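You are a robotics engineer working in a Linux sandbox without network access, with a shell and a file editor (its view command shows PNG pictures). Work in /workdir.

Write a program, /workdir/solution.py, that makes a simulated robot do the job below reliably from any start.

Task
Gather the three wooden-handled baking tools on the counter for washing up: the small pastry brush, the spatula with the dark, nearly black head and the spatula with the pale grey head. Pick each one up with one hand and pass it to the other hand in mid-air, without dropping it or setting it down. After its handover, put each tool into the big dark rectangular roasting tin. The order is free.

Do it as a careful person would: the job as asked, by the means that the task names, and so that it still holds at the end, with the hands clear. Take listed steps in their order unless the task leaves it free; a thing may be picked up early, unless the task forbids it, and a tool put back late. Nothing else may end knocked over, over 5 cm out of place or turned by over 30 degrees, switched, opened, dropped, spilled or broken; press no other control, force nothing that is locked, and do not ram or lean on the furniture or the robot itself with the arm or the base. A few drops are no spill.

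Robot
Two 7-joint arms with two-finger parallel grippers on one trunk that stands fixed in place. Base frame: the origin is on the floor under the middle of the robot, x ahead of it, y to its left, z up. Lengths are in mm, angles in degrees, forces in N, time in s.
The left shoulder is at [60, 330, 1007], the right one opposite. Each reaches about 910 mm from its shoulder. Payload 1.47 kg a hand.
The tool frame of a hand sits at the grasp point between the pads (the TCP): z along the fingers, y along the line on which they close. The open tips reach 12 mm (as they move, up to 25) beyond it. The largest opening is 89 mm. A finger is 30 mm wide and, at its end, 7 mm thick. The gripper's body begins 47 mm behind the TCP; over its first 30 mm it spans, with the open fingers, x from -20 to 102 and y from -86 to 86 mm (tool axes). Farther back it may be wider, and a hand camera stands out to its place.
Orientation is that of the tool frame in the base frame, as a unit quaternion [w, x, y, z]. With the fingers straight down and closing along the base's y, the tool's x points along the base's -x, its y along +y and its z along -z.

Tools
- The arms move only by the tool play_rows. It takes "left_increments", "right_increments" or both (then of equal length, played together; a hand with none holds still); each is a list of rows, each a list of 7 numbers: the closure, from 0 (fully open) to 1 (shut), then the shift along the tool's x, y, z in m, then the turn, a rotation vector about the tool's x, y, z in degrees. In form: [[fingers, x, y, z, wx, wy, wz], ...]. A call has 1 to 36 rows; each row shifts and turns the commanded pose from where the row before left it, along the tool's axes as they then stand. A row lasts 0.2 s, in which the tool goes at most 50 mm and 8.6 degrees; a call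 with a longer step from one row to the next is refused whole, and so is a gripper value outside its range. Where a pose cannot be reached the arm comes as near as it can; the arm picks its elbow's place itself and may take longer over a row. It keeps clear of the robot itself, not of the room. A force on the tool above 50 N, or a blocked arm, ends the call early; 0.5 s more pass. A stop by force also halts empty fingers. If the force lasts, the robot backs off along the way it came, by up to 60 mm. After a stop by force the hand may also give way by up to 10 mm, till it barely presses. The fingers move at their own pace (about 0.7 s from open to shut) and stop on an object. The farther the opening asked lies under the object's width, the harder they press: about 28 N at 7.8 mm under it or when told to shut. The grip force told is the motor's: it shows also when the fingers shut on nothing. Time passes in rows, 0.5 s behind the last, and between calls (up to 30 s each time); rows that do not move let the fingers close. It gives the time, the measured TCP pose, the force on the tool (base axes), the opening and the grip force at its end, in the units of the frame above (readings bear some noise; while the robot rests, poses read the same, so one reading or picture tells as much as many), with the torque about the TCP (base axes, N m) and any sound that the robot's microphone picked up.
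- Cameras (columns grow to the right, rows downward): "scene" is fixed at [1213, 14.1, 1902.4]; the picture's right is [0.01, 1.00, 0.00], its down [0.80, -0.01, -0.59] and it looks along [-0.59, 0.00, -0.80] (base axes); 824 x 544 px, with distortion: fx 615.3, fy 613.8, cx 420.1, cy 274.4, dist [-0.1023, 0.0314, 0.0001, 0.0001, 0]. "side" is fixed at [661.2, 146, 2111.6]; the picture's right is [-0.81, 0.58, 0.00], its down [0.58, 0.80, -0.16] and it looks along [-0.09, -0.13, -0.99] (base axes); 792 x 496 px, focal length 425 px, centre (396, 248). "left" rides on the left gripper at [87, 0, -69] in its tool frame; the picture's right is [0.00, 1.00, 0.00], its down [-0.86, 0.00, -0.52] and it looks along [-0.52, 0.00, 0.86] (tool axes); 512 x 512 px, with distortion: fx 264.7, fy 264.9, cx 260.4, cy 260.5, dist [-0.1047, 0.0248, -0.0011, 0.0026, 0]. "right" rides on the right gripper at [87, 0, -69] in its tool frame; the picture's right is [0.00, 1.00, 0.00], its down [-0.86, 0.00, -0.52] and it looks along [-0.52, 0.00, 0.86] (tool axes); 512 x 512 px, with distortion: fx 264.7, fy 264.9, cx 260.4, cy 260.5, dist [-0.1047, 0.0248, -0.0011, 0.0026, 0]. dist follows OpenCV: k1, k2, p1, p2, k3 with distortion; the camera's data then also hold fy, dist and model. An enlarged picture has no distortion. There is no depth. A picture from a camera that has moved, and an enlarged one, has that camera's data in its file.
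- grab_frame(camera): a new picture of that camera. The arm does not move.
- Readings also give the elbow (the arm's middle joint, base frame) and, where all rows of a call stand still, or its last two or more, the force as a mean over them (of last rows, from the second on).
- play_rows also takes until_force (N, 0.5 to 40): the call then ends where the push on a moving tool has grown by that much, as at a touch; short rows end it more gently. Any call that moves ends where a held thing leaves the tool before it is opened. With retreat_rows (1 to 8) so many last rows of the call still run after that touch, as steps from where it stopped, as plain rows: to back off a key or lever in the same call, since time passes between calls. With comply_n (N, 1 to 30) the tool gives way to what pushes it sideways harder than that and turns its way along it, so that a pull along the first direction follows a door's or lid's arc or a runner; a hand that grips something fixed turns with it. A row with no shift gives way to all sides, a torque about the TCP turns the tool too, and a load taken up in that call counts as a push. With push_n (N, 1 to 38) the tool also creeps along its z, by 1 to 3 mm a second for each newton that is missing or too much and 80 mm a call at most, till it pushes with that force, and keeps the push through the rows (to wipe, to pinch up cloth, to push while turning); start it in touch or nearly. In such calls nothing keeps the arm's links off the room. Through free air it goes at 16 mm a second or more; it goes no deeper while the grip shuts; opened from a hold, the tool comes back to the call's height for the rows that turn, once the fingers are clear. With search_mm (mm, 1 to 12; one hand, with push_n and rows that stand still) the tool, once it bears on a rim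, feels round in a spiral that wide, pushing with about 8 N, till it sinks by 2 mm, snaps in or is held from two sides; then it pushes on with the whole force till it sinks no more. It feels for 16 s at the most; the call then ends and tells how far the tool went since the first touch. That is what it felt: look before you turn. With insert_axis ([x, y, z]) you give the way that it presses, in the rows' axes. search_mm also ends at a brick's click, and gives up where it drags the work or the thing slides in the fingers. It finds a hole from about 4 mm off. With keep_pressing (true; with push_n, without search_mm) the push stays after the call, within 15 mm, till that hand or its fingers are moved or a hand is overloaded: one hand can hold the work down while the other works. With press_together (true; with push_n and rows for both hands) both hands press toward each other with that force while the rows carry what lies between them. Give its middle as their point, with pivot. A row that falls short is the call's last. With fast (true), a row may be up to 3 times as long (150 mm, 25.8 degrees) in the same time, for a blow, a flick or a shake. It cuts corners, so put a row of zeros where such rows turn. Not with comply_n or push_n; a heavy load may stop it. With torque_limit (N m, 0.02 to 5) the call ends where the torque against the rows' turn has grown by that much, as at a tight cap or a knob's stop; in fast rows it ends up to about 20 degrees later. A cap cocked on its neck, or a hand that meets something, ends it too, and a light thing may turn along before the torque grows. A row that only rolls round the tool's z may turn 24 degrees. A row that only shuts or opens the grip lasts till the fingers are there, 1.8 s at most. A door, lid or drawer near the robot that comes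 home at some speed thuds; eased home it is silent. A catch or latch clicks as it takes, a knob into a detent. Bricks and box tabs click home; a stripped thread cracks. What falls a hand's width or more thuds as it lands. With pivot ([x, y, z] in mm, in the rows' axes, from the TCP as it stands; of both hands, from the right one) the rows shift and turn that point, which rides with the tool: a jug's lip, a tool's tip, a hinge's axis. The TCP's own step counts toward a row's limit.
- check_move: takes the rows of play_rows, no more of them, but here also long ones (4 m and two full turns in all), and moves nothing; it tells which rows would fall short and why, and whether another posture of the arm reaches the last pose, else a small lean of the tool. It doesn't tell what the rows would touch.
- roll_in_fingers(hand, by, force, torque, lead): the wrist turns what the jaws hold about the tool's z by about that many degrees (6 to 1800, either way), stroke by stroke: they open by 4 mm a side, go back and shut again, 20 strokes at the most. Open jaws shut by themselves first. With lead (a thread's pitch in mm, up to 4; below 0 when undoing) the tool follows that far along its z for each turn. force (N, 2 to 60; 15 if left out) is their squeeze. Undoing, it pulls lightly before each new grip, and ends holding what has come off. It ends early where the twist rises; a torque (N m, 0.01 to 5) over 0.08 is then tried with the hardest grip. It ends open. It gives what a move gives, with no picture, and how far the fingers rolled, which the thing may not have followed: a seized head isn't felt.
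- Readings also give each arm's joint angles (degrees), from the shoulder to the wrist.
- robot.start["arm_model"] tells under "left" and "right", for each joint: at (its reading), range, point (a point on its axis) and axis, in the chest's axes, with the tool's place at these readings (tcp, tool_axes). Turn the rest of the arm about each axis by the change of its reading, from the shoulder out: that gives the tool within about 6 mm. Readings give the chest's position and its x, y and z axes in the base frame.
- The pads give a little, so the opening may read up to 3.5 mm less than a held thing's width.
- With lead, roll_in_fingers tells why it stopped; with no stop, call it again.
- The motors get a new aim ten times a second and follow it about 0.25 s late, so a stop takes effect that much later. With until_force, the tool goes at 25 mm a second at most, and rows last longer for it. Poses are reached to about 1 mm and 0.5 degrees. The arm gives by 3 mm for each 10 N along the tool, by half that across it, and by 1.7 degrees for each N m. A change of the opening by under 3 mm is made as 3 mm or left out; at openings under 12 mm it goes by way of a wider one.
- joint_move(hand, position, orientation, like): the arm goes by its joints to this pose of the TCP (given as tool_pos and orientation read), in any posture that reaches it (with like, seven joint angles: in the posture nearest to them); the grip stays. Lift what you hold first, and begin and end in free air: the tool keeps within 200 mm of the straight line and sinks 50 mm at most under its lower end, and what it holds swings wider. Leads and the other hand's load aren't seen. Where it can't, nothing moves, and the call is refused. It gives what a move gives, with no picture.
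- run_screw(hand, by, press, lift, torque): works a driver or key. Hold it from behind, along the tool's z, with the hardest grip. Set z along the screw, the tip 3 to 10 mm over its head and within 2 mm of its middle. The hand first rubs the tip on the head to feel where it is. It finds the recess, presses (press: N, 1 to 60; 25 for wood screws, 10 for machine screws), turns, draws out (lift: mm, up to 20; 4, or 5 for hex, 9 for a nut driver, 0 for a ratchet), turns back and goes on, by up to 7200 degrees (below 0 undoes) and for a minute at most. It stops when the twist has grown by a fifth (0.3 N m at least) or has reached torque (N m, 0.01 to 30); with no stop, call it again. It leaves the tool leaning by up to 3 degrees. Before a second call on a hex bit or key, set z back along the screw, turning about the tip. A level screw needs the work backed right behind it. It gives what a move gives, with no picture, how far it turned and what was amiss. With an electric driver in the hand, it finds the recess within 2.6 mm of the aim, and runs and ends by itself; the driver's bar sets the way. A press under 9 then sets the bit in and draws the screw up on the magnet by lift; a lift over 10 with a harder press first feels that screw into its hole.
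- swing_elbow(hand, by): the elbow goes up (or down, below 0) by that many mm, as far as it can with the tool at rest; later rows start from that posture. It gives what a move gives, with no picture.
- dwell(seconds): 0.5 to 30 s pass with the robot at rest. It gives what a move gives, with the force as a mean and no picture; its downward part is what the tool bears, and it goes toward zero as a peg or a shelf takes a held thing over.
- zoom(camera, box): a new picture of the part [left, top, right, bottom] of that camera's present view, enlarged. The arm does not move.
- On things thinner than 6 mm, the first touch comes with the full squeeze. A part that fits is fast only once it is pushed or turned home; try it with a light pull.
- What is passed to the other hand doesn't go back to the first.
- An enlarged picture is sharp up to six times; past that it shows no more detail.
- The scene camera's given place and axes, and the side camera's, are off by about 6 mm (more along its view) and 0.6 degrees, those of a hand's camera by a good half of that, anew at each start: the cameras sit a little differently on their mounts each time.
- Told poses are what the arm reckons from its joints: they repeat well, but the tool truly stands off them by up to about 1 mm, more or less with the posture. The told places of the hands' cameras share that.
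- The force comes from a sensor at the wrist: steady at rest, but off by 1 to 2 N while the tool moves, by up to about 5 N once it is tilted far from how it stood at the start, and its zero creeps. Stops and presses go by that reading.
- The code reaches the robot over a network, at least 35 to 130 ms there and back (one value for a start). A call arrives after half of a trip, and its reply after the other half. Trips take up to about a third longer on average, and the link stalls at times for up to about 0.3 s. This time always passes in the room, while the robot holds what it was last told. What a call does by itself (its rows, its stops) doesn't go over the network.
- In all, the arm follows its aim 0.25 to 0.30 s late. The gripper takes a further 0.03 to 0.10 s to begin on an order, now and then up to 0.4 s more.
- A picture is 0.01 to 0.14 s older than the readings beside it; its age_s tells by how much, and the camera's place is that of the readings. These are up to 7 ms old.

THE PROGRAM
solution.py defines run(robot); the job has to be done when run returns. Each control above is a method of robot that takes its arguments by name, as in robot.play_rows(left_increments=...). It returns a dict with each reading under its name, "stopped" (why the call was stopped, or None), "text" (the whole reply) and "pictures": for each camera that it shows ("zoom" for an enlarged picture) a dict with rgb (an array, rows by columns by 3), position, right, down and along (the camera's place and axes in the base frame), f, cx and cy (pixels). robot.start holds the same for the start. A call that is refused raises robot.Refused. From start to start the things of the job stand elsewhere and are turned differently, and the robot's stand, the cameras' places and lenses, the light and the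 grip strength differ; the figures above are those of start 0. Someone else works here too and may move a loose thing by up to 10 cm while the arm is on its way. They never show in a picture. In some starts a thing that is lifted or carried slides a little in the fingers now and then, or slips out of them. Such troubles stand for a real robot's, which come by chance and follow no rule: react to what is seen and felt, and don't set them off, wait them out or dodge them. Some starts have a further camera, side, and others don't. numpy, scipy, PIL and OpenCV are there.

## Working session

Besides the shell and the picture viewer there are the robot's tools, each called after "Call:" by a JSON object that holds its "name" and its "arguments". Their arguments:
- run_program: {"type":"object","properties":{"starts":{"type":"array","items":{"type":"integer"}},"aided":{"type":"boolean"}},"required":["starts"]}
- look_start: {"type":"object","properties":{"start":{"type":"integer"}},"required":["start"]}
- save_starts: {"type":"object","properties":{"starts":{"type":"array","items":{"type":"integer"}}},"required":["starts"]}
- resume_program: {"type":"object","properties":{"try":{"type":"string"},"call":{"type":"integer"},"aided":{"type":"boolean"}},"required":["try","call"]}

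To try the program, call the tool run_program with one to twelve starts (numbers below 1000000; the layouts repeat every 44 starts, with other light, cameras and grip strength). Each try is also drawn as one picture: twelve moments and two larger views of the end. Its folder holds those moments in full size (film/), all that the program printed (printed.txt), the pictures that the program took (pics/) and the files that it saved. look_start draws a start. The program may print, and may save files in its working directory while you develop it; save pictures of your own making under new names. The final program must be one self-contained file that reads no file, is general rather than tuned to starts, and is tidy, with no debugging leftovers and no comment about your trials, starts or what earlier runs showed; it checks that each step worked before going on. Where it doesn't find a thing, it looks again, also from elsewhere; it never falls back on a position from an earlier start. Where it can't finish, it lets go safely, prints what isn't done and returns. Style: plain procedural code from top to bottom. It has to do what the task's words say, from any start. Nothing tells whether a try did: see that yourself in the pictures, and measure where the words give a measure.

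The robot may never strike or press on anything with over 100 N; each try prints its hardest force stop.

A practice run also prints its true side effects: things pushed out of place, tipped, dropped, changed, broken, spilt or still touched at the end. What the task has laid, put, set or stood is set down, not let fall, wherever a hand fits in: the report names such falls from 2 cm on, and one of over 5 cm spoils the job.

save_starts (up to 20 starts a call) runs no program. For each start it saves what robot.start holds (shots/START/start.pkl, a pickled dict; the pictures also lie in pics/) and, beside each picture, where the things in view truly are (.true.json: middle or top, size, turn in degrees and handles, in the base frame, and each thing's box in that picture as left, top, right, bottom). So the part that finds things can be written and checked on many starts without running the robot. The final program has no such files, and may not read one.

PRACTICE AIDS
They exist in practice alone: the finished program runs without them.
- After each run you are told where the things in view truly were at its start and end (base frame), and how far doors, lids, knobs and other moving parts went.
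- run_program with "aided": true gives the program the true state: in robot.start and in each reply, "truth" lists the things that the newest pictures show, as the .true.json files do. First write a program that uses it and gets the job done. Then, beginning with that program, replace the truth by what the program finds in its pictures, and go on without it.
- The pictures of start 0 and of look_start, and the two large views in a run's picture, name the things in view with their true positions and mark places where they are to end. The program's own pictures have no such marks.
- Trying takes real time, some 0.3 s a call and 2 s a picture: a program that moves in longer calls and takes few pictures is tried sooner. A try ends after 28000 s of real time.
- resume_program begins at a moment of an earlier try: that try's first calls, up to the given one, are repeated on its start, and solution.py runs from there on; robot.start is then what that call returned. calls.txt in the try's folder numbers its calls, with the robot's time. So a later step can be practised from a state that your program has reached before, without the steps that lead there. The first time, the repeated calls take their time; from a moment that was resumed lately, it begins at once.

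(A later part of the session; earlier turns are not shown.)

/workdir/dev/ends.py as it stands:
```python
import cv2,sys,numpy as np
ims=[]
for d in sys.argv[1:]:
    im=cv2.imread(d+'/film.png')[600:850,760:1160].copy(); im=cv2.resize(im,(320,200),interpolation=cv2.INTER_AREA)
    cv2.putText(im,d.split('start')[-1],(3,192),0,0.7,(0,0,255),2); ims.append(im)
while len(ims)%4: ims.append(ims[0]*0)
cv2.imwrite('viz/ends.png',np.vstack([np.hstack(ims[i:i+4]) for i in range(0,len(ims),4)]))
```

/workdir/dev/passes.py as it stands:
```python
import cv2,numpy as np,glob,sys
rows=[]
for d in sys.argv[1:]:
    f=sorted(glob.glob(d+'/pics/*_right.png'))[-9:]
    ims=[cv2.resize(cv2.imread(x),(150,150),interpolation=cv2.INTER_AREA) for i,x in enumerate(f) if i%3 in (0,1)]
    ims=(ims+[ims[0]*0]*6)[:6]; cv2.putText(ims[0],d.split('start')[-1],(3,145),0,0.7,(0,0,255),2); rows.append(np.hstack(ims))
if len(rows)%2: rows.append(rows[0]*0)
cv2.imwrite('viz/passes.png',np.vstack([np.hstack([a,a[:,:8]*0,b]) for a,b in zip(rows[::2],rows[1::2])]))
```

Call:
{"name": "run_program", "arguments": {"starts": [880033,880034,880035,880036,880037,880038,880039,880040,880041,880043]}}

```text
start 880033: the program ran to its end; ended at 243 s after 153 calls; force stops 0; side effects: none; picture: runs/023_start880033/film.png
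truly, at the start (base frame, mm): pastry brush middle [827.0, 154.0, 923.0], turned 3.0 degrees; turkey roaster middle [711.0, -260.0, 955.0], turned 180.0 degrees; spatula middle [549.0, 62.0, 922.0], turned -64.0 degrees; spatula middle [649.0, 305.0, 922.0], turned 5.0 degrees
truly, at the end (base frame, mm): pastry brush middle [704.0, -252.0, 927.0], turned 0.0 degrees; turkey roaster middle [711.0, -260.0, 955.0], turned 180.0 degrees; spatula middle [710.0, -303.0, 926.0], turned -1.0 degrees; spatula middle [710.0, -196.0, 926.0], turned 0.0 degrees; paper towel roll middle [685.0, -598.0, 1077.0], turned 180.0 degrees; sugar jar middle [529.0, 630.0, 962.0], turned 180.0 degrees
truly, parts that move: tortilla press lid turns from 0 (shut) to 100 (open) degrees: 100 at the start, 100 to 100 on the way, 100 at the end; nut cracker lever turns from -60 (shut) to 0 (open) degrees: -60 at the start, -60 to -60 on the way, -60 at the end; salad spinner crank turns from 0 (shut) to 360 (open) degrees: -0 at the start, -0 to -0 on the way, -0 at the end; salad spinner lid turns from 0 (shut) to 100 (open) degrees: -0 at the start, -0 to -0 on the way, -0 at the end; spinner basket turns from 0 (shut) to 360 (open) degrees: -0 at the start, -0 to -0 on the way, -0 at the end
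The dark spatula was passed to the right hand and lies in the tin.
The pale spatula was passed to the right hand and lies in the tin.
The pastry brush was passed to the right hand and lies in the tin.

start 880034: the program ran to its end; ended at 266 s after 153 calls; force stops 0; side effects: none; picture: runs/023_start880034/film.png
truly, at the start (base frame, mm): pastry brush middle [709.0, -14.0, 923.0], turned -60.0 degrees; turkey roaster middle [638.0, -298.0, 955.0], turned 11.0 degrees; spatula middle [496.0, 168.0, 922.0], turned 78.0 degrees; spatula middle [678.0, 383.0, 922.0], turned -49.0 degrees
truly, at the end (base frame, mm): pastry brush middle [601.0, -310.0, 927.0], turned 11.0 degrees; turkey roaster middle [638.0, -298.0, 955.0], turned 11.0 degrees; spatula middle [627.0, -253.0, 926.0], turned -169.0 degrees; spatula middle [646.0, -342.0, 926.0], turned 11.0 degrees; paper towel roll middle [685.0, -548.0, 1077.0], turned 180.0 degrees
truly, parts that move: tortilla press lid turns from 0 (shut) to 100 (open) degrees: 100 at the start, 100 to 100 on the way, 100 at the end; nut cracker lever turns from -60 (shut) to 0 (open) degrees: -60 at the start, -60 to -60 on the way, -60 at the end; salad spinner crank turns from 0 (shut) to 360 (open) degrees: -0 at the start, -0 to -0 on the way, -0 at the end; salad spinner lid turns from 0 (shut) to 100 (open) degrees: -0 at the start, -0 to -0 on the way, -0 at the end; spinner basket turns from 0 (shut) to 360 (open) degrees: -0 at the start, -0 to -0 on the way, -0 at the end
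The dark spatula was passed to the right hand and lies in the tin.
The pale spatula was passed to the right hand and lies in the tin.
The pastry brush was passed to the right hand and lies in the tin.

start 880035: the program ran to its end; ended at 274 s after 164 calls; force stops 0; side effects: none; picture: runs/023_start880035/film.png
truly, at the start (base frame, mm): pastry brush middle [468.0, -107.0, 923.0], turned -5.0 degrees; turkey roaster middle [532.0, -362.0, 955.0], turned 100.0 degrees; spatula middle [466.0, 227.0, 922.0], turned 111.0 degrees; spatula middle [729.0, 186.0, 922.0], turned -44.0 degrees
truly, at the end (base frame, mm): pastry brush middle [531.0, -353.0, 927.0], turned -81.0 degrees; turkey roaster middle [532.0, -362.0, 955.0], turned 100.0 degrees; spatula middle [470.0, -369.0, 926.0], turned 100.0 degrees; spatula middle [581.0, -353.0, 926.0], turned -81.0 degrees; sugar jar middle [529.0, 580.0, 962.0], turned 180.0 degrees; paper towel roll middle [685.0, -648.0, 1077.0], turned 180.0 degrees
truly, parts that move: tortilla press lid turns from 0 (shut) to 100 (open) degrees: 100 at the start, 100 to 100 on the way, 100 at the end; salad spinner crank turns from 0 (shut) to 360 (open) degrees: -0 at the start, -0 to -0 on the way, -0 at the end; salad spinner lid turns from 0 (shut) to 100 (open) degrees: -0 at the start, -0 to -0 on the way, -0 at the end; spinner basket turns from 0 (shut) to 360 (open) degrees: -0 at the start, -0 to -0 on the way, -0 at the end
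The dark spatula was passed to the right hand and lies in the tin.
The pale spatula was passed to the right hand and lies in the tin.
The pastry brush was passed to the right hand and lies in the tin.

start 880036: the program ran to its end; ended at 260 s after 156 calls; force stops 0; side effects: none; picture: runs/023_start880036/film.png
truly, at the start (base frame, mm): pastry brush middle [578.0, -84.0, 923.0], turned 0.0 degrees; turkey roaster middle [583.0, -282.0, 955.0], turned -2.0 degrees; spatula middle [566.0, 60.0, 922.0], turned -8.0 degrees; spatula middle [664.0, 269.0, 922.0], turned -147.0 degrees
truly, at the end (base frame, mm): pastry brush middle [608.0, -284.0, 927.0], turned -3.0 degrees; turkey roaster middle [583.0, -282.0, 955.0], turned -2.0 degrees; spatula middle [581.0, -339.0, 926.0], turned -1.0 degrees; spatula middle [584.0, -229.0, 926.0], turned 177.0 degrees; sugar jar middle [578.0, 630.0, 962.0], turned 180.0 degrees
truly, parts that move: tortilla press lid turns from 0 (shut) to 100 (open) degrees: 100 at the start, 100 to 100 on the way, 100 at the end; salad spinner crank turns from 0 (shut) to 360 (open) degrees: -0 at the start, -0 to -0 on the way, -0 at the end; salad spinner lid turns from 0 (shut) to 100 (open) degrees: -0 at the start, -0 to -0 on the way, -0 at the end; spinner basket turns from 0 (shut) to 360 (open) degrees: -0 at the start, -0 to -0 on the way, -0 at the end
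The dark spatula was passed to the right hand and lies in the tin.
The pale spatula was passed to the right hand and lies in the tin.
The pastry brush was passed to the right hand and lies in the tin.

start 880037: the program ran to its end; ended at 260 s after 153 calls; force stops 0; side effects: none; picture: runs/023_start880037/film.png
truly, at the start (base frame, mm): pastry brush middle [420.0, 7.0, 923.0], turned 113.0 degrees; turkey roaster middle [498.0, -283.0, 955.0], turned 1.0 degrees; spatula middle [577.0, 5.0, 922.0], turned -116.0 degrees; spatula middle [556.0, 355.0, 922.0], turned 166.0 degrees
truly, at the end (base frame, mm): pastry brush middle [471.0, -280.0, 927.0], turned 180.0 degrees; turkey roaster middle [498.0, -283.0, 955.0], turned 1.0 degrees; spatula middle [499.0, -330.0, 926.0], turned 0.0 degrees; spatula middle [497.0, -222.0, 926.0], turned 180.0 degrees; paper towel roll middle [635.0, -548.0, 1077.0], turned 180.0 degrees; sugar jar middle [479.0, 680.0, 962.0], turned 180.0 degrees; paper towel stand middle [635.0, -548.0, 1072.0], turned 180.0 degrees
truly, parts that move: salad spinner crank turns from 0 (shut) to 360 (open) degrees: -0 at the start, -0 to -0 on the way, -0 at the end; salad spinner lid turns from 0 (shut) to 100 (open) degrees: -0 at the start, -0 to -0 on the way, -0 at the end; tortilla press lid turns from 0 (shut) to 100 (open) degrees: 100 at the start, 100 to 100 on the way, 100 at the end; spinner basket turns from 0 (shut) to 360 (open) degrees: -0 at the start, -0 to -0 on the way, -0 at the end
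The dark spatula was passed to the right hand and lies in the tin.
The pale spatula was passed to the right hand and lies in the tin.
The pastry brush was passed to the right hand and lies in the tin.

start 880038: the program ran to its end; ended at 257 s after 153 calls; force stops 0; side effects: none; picture: runs/023_start880038/film.png
truly, at the start (base frame, mm): pastry brush middle [476.0, 88.0, 923.0], turned 117.0 degrees; turkey roaster middle [650.0, -286.0, 955.0], turned 180.0 degrees; spatula middle [788.0, 228.0, 922.0], turned 180.0 degrees; spatula middle [560.0, 366.0, 922.0], turned 155.0 degrees
truly, at the end (base frame, mm): pastry brush middle [666.0, -283.0, 927.0], turned 179.0 degrees; turkey roaster middle [650.0, -286.0, 955.0], turned 180.0 degrees; spatula middle [648.0, -333.0, 926.0], turned 180.0 degrees; spatula middle [648.0, -236.0, 926.0], turned 180.0 degrees; paper towel roll middle [685.0, -548.0, 1077.0], turned 180.0 degrees
truly, parts that move: tortilla press lid turns from 0 (shut) to 100 (open) degrees: 100 at the start, 100 to 100 on the way, 100 at the end; salad spinner crank turns from 0 (shut) to 360 (open) degrees: -0 at the start, -0 to -0 on the way, -0 at the end; salad spinner lid turns from 0 (shut) to 100 (open) degrees: -0 at the start, -0 to -0 on the way, -0 at the end; spinner basket turns from 0 (shut) to 360 (open) degrees: -0 at the start, -0 to -0 on the way, -0 at the end; nut cracker lever turns from -60 (shut) to 0 (open) degrees: -60 at the start, -60 to -60 on the way, -60 at the end
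The dark spatula was passed to the right hand and lies in the tin.
The pale spatula was passed to the right hand and lies in the tin.
The pastry brush was passed to the right hand and lies in the tin.

start 880039: the program ran to its end; ended at 266 s after 159 calls; force stops 0; side effects: none; picture: runs/023_start880039/film.png
truly, at the start (base frame, mm): pastry brush middle [606.0, -92.0, 923.0], turned -5.0 degrees; turkey roaster middle [649.0, -335.0, 955.0], turned -83.0 degrees; spatula middle [733.0, 33.0, 922.0], turned -156.0 degrees; spatula middle [581.0, 382.0, 922.0], turned 67.0 degrees
truly, at the end (base frame, mm): pastry brush middle [654.0, -294.0, 929.0], turned -83.0 degrees; turkey roaster middle [649.0, -335.0, 955.0], turned -83.0 degrees; spatula middle [600.0, -338.0, 926.0], turned 98.0 degrees; spatula middle [698.0, -326.0, 926.0], turned -83.0 degrees; sugar jar middle [529.0, 580.0, 962.0], turned 180.0 degrees; paper towel roll middle [685.0, -648.0, 1077.0], turned 180.0 degrees
truly, parts that move: tortilla press lid turns from 0 (shut) to 100 (open) degrees: 100 at the start, 100 to 100 on the way, 100 at the end; salad spinner crank turns from 0 (shut) to 360 (open) degrees: -0 at the start, -0 to -0 on the way, -0 at the end; salad spinner lid turns from 0 (shut) to 100 (open) degrees: -0 at the start, -0 to -0 on the way, -0 at the end; spinner basket turns from 0 (shut) to 360 (open) degrees: -0 at the start, -0 to -0 on the way, -0 at the end
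The dark spatula was passed to the right hand and lies in the tin.
The pale spatula was passed to the right hand and lies in the tin.
The pastry brush was passed to the right hand and lies in the tin.

start 880040: the program ran to its end; ended at 246 s after 153 calls; force stops 0; side effects: none; picture: runs/023_start880040/film.png
truly, at the start (base frame, mm): pastry brush middle [472.0, -145.0, 923.0], turned -5.0 degrees; turkey roaster middle [520.0, -349.0, 955.0], turned 3.0 degrees; spatula middle [510.0, 110.0, 922.0], turned -90.0 degrees; spatula middle [472.0, 305.0, 922.0], turned -6.0 degrees
truly, at the end (base frame, mm): pastry brush middle [497.0, -347.0, 927.0], turned 2.0 degrees; turkey roaster middle [520.0, -349.0, 955.0], turned 3.0 degrees; spatula middle [518.0, -297.0, 926.0], turned 4.0 degrees; spatula middle [522.0, -393.0, 926.0], turned 2.0 degrees; paper towel roll middle [685.0, -598.0, 1077.0], turned 180.0 degrees; sugar jar middle [529.0, 630.0, 962.0], turned 180.0 degrees
truly, parts that move: tortilla press lid turns from 0 (shut) to 100 (open) degrees: 100 at the start, 100 to 100 on the way, 100 at the end; salad spinner crank turns from 0 (shut) to 360 (open) degrees: -0 at the start, -0 to -0 on the way, -0 at the end; salad spinner lid turns from 0 (shut) to 100 (open) degrees: -0 at the start, -0 to -0 on the way, -0 at the end; spinner basket turns from 0 (shut) to 360 (open) degrees: -0 at the start, -0 to -0 on the way, -0 at the end
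The dark spatula was passed to the right hand and lies in the tin.
The pale spatula was passed to the right hand and lies in the tin.
The pastry brush was passed to the right hand and lies in the tin.

start 880041: the program ran to its end; ended at 265 s after 160 calls; force stops 0; side effects: none; picture: runs/023_start880041/film.png
truly, at the start (base frame, mm): pastry brush middle [731.0, -147.0, 923.0], turned -172.0 degrees; turkey roaster middle [700.0, -324.0, 955.0], turned -180.0 degrees; spatula middle [552.0, 210.0, 922.0], turned -39.0 degrees; spatula middle [790.0, 296.0, 922.0], turned -126.0 degrees
truly, at the end (base frame, mm): pastry brush middle [690.0, -332.0, 927.0], turned 180.0 degrees; turkey roaster middle [700.0, -324.0, 955.0], turned -180.0 degrees; spatula middle [700.0, -270.0, 926.0], turned -1.0 degrees; spatula middle [683.0, -388.0, 926.0], turned 179.0 degrees; sugar jar middle [578.0, 630.0, 962.0], turned 180.0 degrees
truly, parts that move: tortilla press lid turns from 0 (shut) to 100 (open) degrees: 100 at the start, 100 to 100 on the way, 100 at the end; nut cracker lever turns from -60 (shut) to 0 (open) degrees: -60 at the start, -60 to -60 on the way, -60 at the end; spinner basket turns from 0 (shut) to 360 (open) degrees: -0 at the start, -0 to -0 on the way, -0 at the end; salad spinner crank turns from 0 (shut) to 360 (open) degrees: -0 at the start, -0 to -0 on the way, -0 at the end
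The dark spatula was passed to the right hand and lies in the tin.
The pale spatula was passed to the right hand and lies in the tin.
The pastry brush was passed to the right hand and lies in the tin.

start 880043: the program ran to its end; ended at 281 s after 164 calls; force stops 0; side effects: none; picture: runs/023_start880043/film.png
truly, at the start (base frame, mm): pastry brush middle [591.0, 18.0, 923.0], turned 143.0 degrees; turkey roaster middle [686.0, -326.0, 955.0], turned -88.0 degrees; spatula middle [759.0, 177.0, 922.0], turned -94.0 degrees; spatula middle [443.0, 375.0, 922.0], turned -52.0 degrees
truly, at the end (base frame, mm): pastry brush middle [685.0, -321.0, 927.0], turned -88.0 degrees; turkey roaster middle [686.0, -326.0, 955.0], turned -88.0 degrees; spatula middle [737.0, -324.0, 926.0], turned -88.0 degrees; spatula middle [636.0, -327.0, 926.0], turned -89.0 degrees; sugar jar middle [528.0, 580.0, 962.0], turned 180.0 degrees; paper towel roll middle [685.0, -648.0, 1077.0], turned -180.0 degrees
truly, parts that move: tortilla press lid turns from 0 (shut) to 100 (open) degrees: 100 at the start, 100 to 100 on the way, 100 at the end; salad spinner crank turns from 0 (shut) to 360 (open) degrees: -0 at the start, -0 to -0 on the way, -0 at the end; salad spinner lid turns from 0 (shut) to 100 (open) degrees: -0 at the start, -0 to -0 on the way, -0 at the end; spinner basket turns from 0 (shut) to 360 (open) degrees: -0 at the start, -0 to -0 on the way, -0 at the end; nut cracker lever turns from -60 (shut) to 0 (open) degrees: -60 at the start, -60 to -60 on the way, -60 at the end
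The dark spatula was passed to the right hand and lies in the tin.
The pale spatula was passed to the right hand and lies in the tin.
The pastry brush was passed to the right hand and lies in the tin.
```

```bash
cd /workdir && python3 dev/ends.py runs/022_start* runs/023_start*; python3 dev/passes.py runs/022_start* runs/023_start*; grep -L "pastry brush was passed" runs/02[0-3]_start*/printed.txt; grep -H "Setback\|Not done\|clearly" runs/02[0-3]_start*/printed.txt; cmp solution.py dev/final_020.py && cmp solution.py runs/023_start880043/solution.py && echo same; grep -n "#" solution.py
```

```text
runs/020_start4407/printed.txt:Setback: the dark spatula isn't where it was.
same
12:# A tool's handle runs from its butt to its neck, where the head begins.
36:# Places to look from, for the left hand (the right one mirrors them): x, y, yaw and lean in degrees.
49:# ---------------------------------------------------------------- geometry
121:# ---------------------------------------------------------------- arms
276:# ---------------------------------------------------------------- pictures
394:# ---------------------------------------------------------------- finding the tools
538:# ---------------------------------------------------------------- finding the tin
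575:# ---------------------------------------------------------------- choosing poses
675:# ---------------------------------------------------------------- looking round
732:# ---------------------------------------------------------------- picking up
853:# ---------------------------------------------------------------- handing over
926:# ---------------------------------------------------------------- laying in the tin
981:# ---------------------------------------------------------------- the job
```

View /workdir/viz/ends.png

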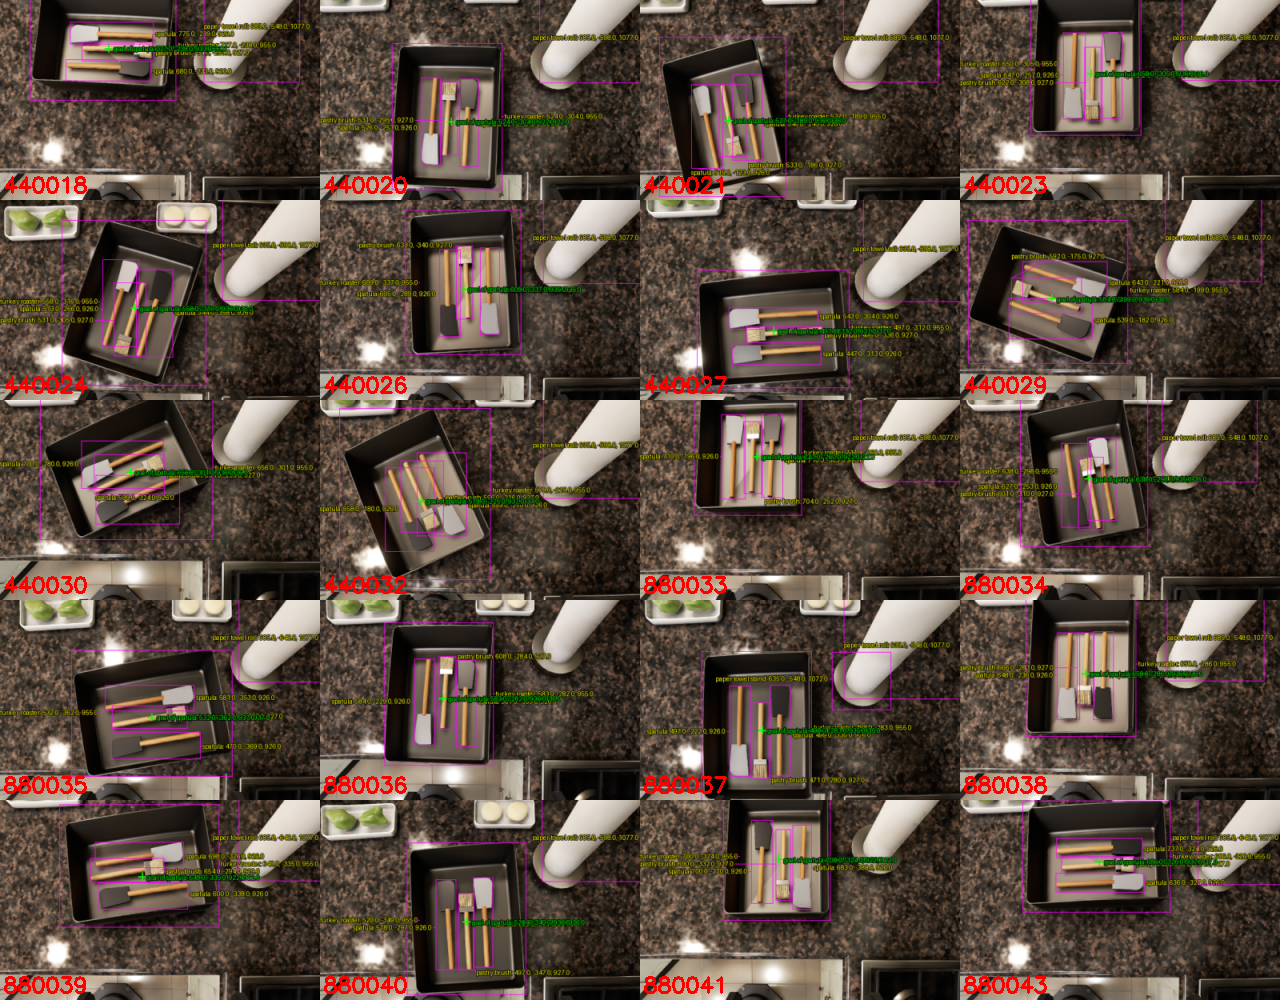

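View /workdir/viz/passes.png

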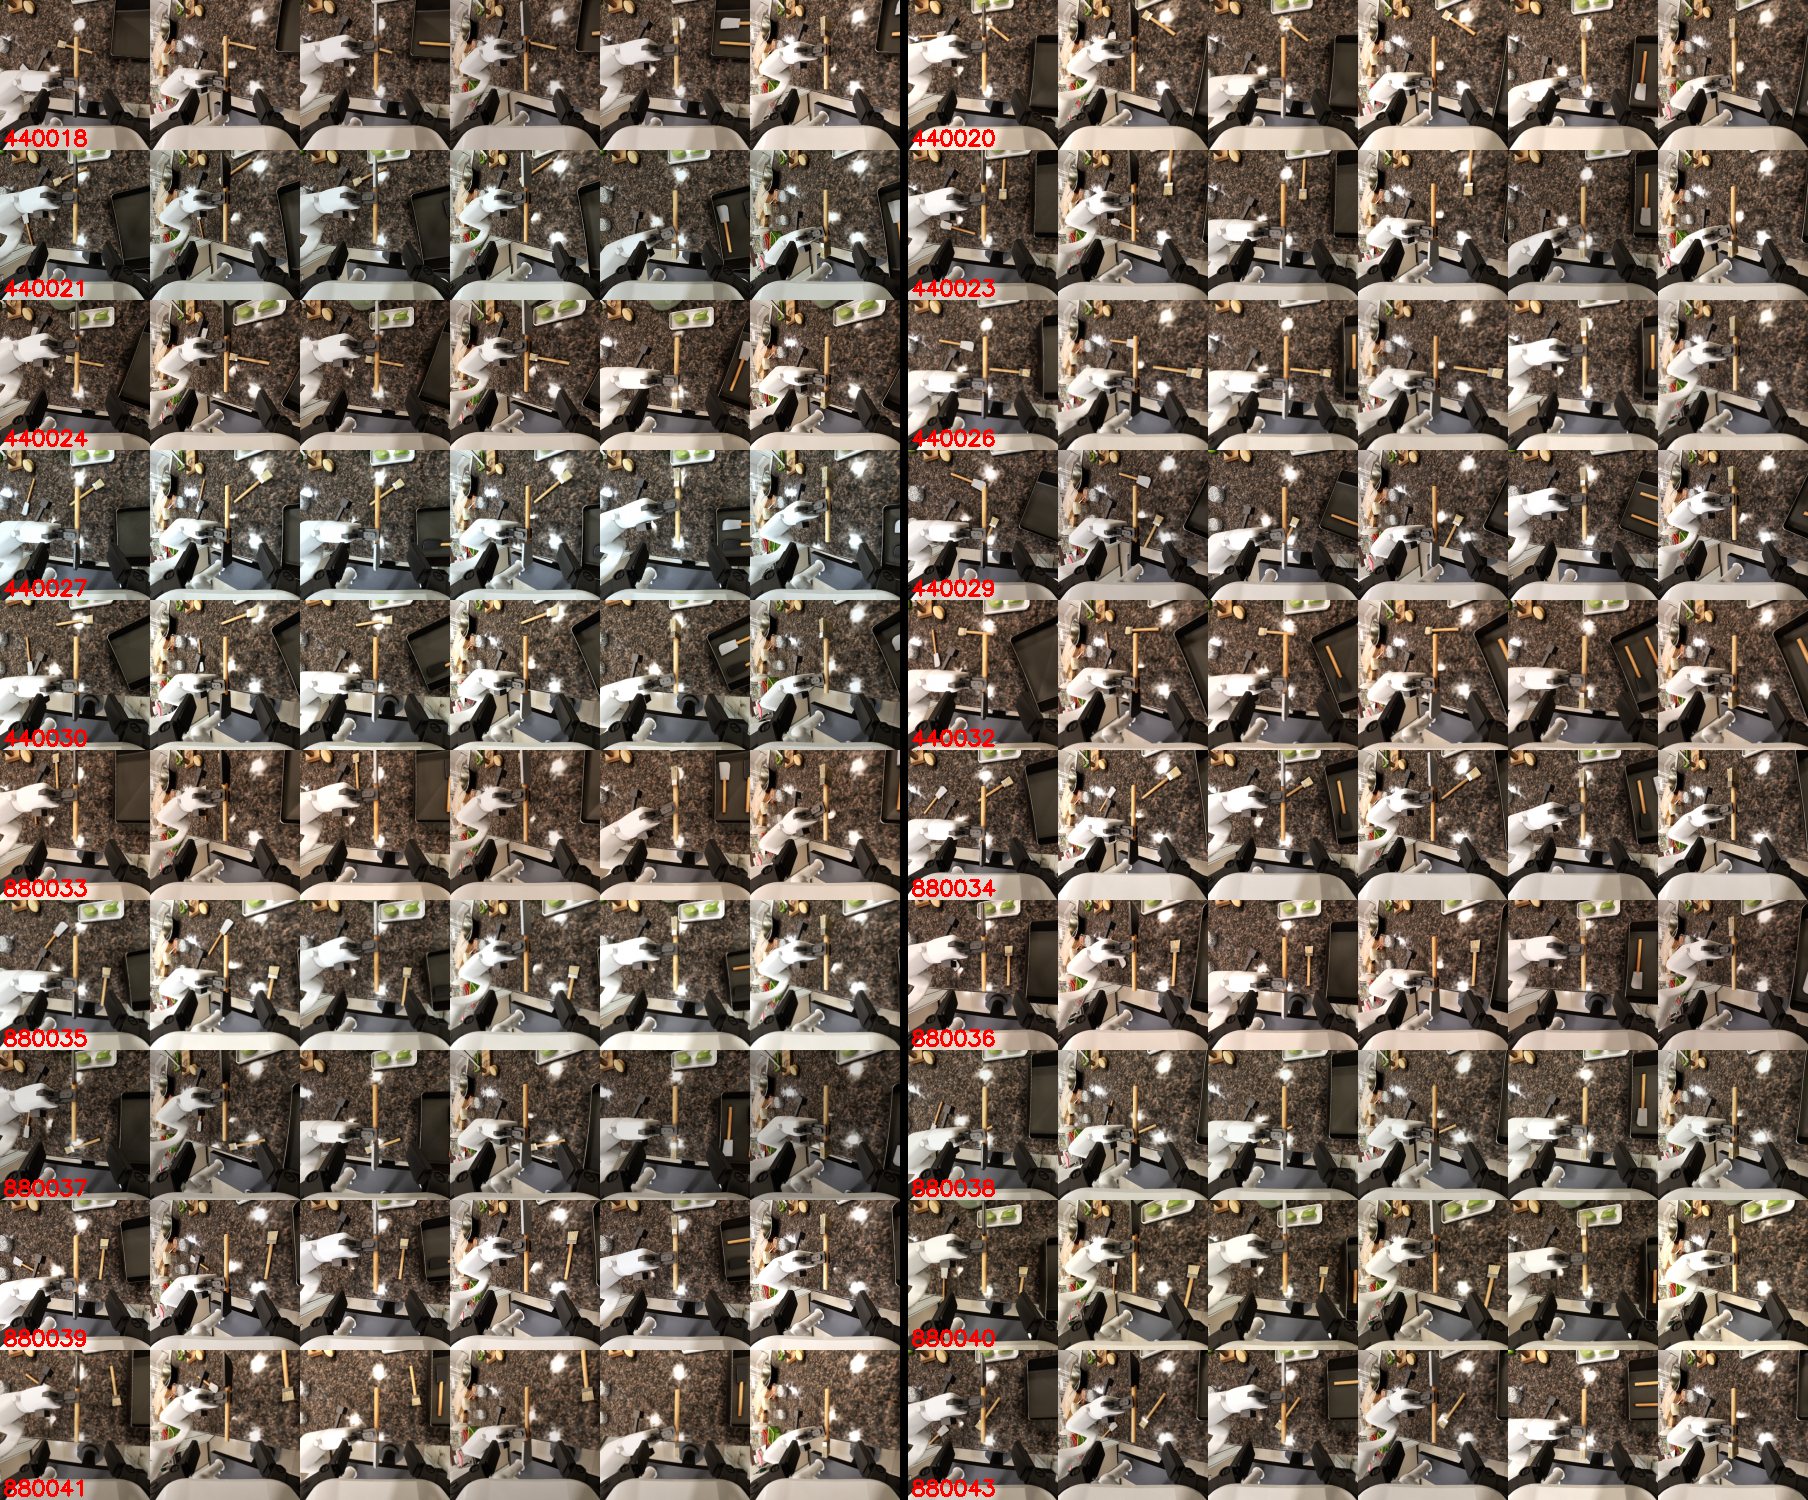

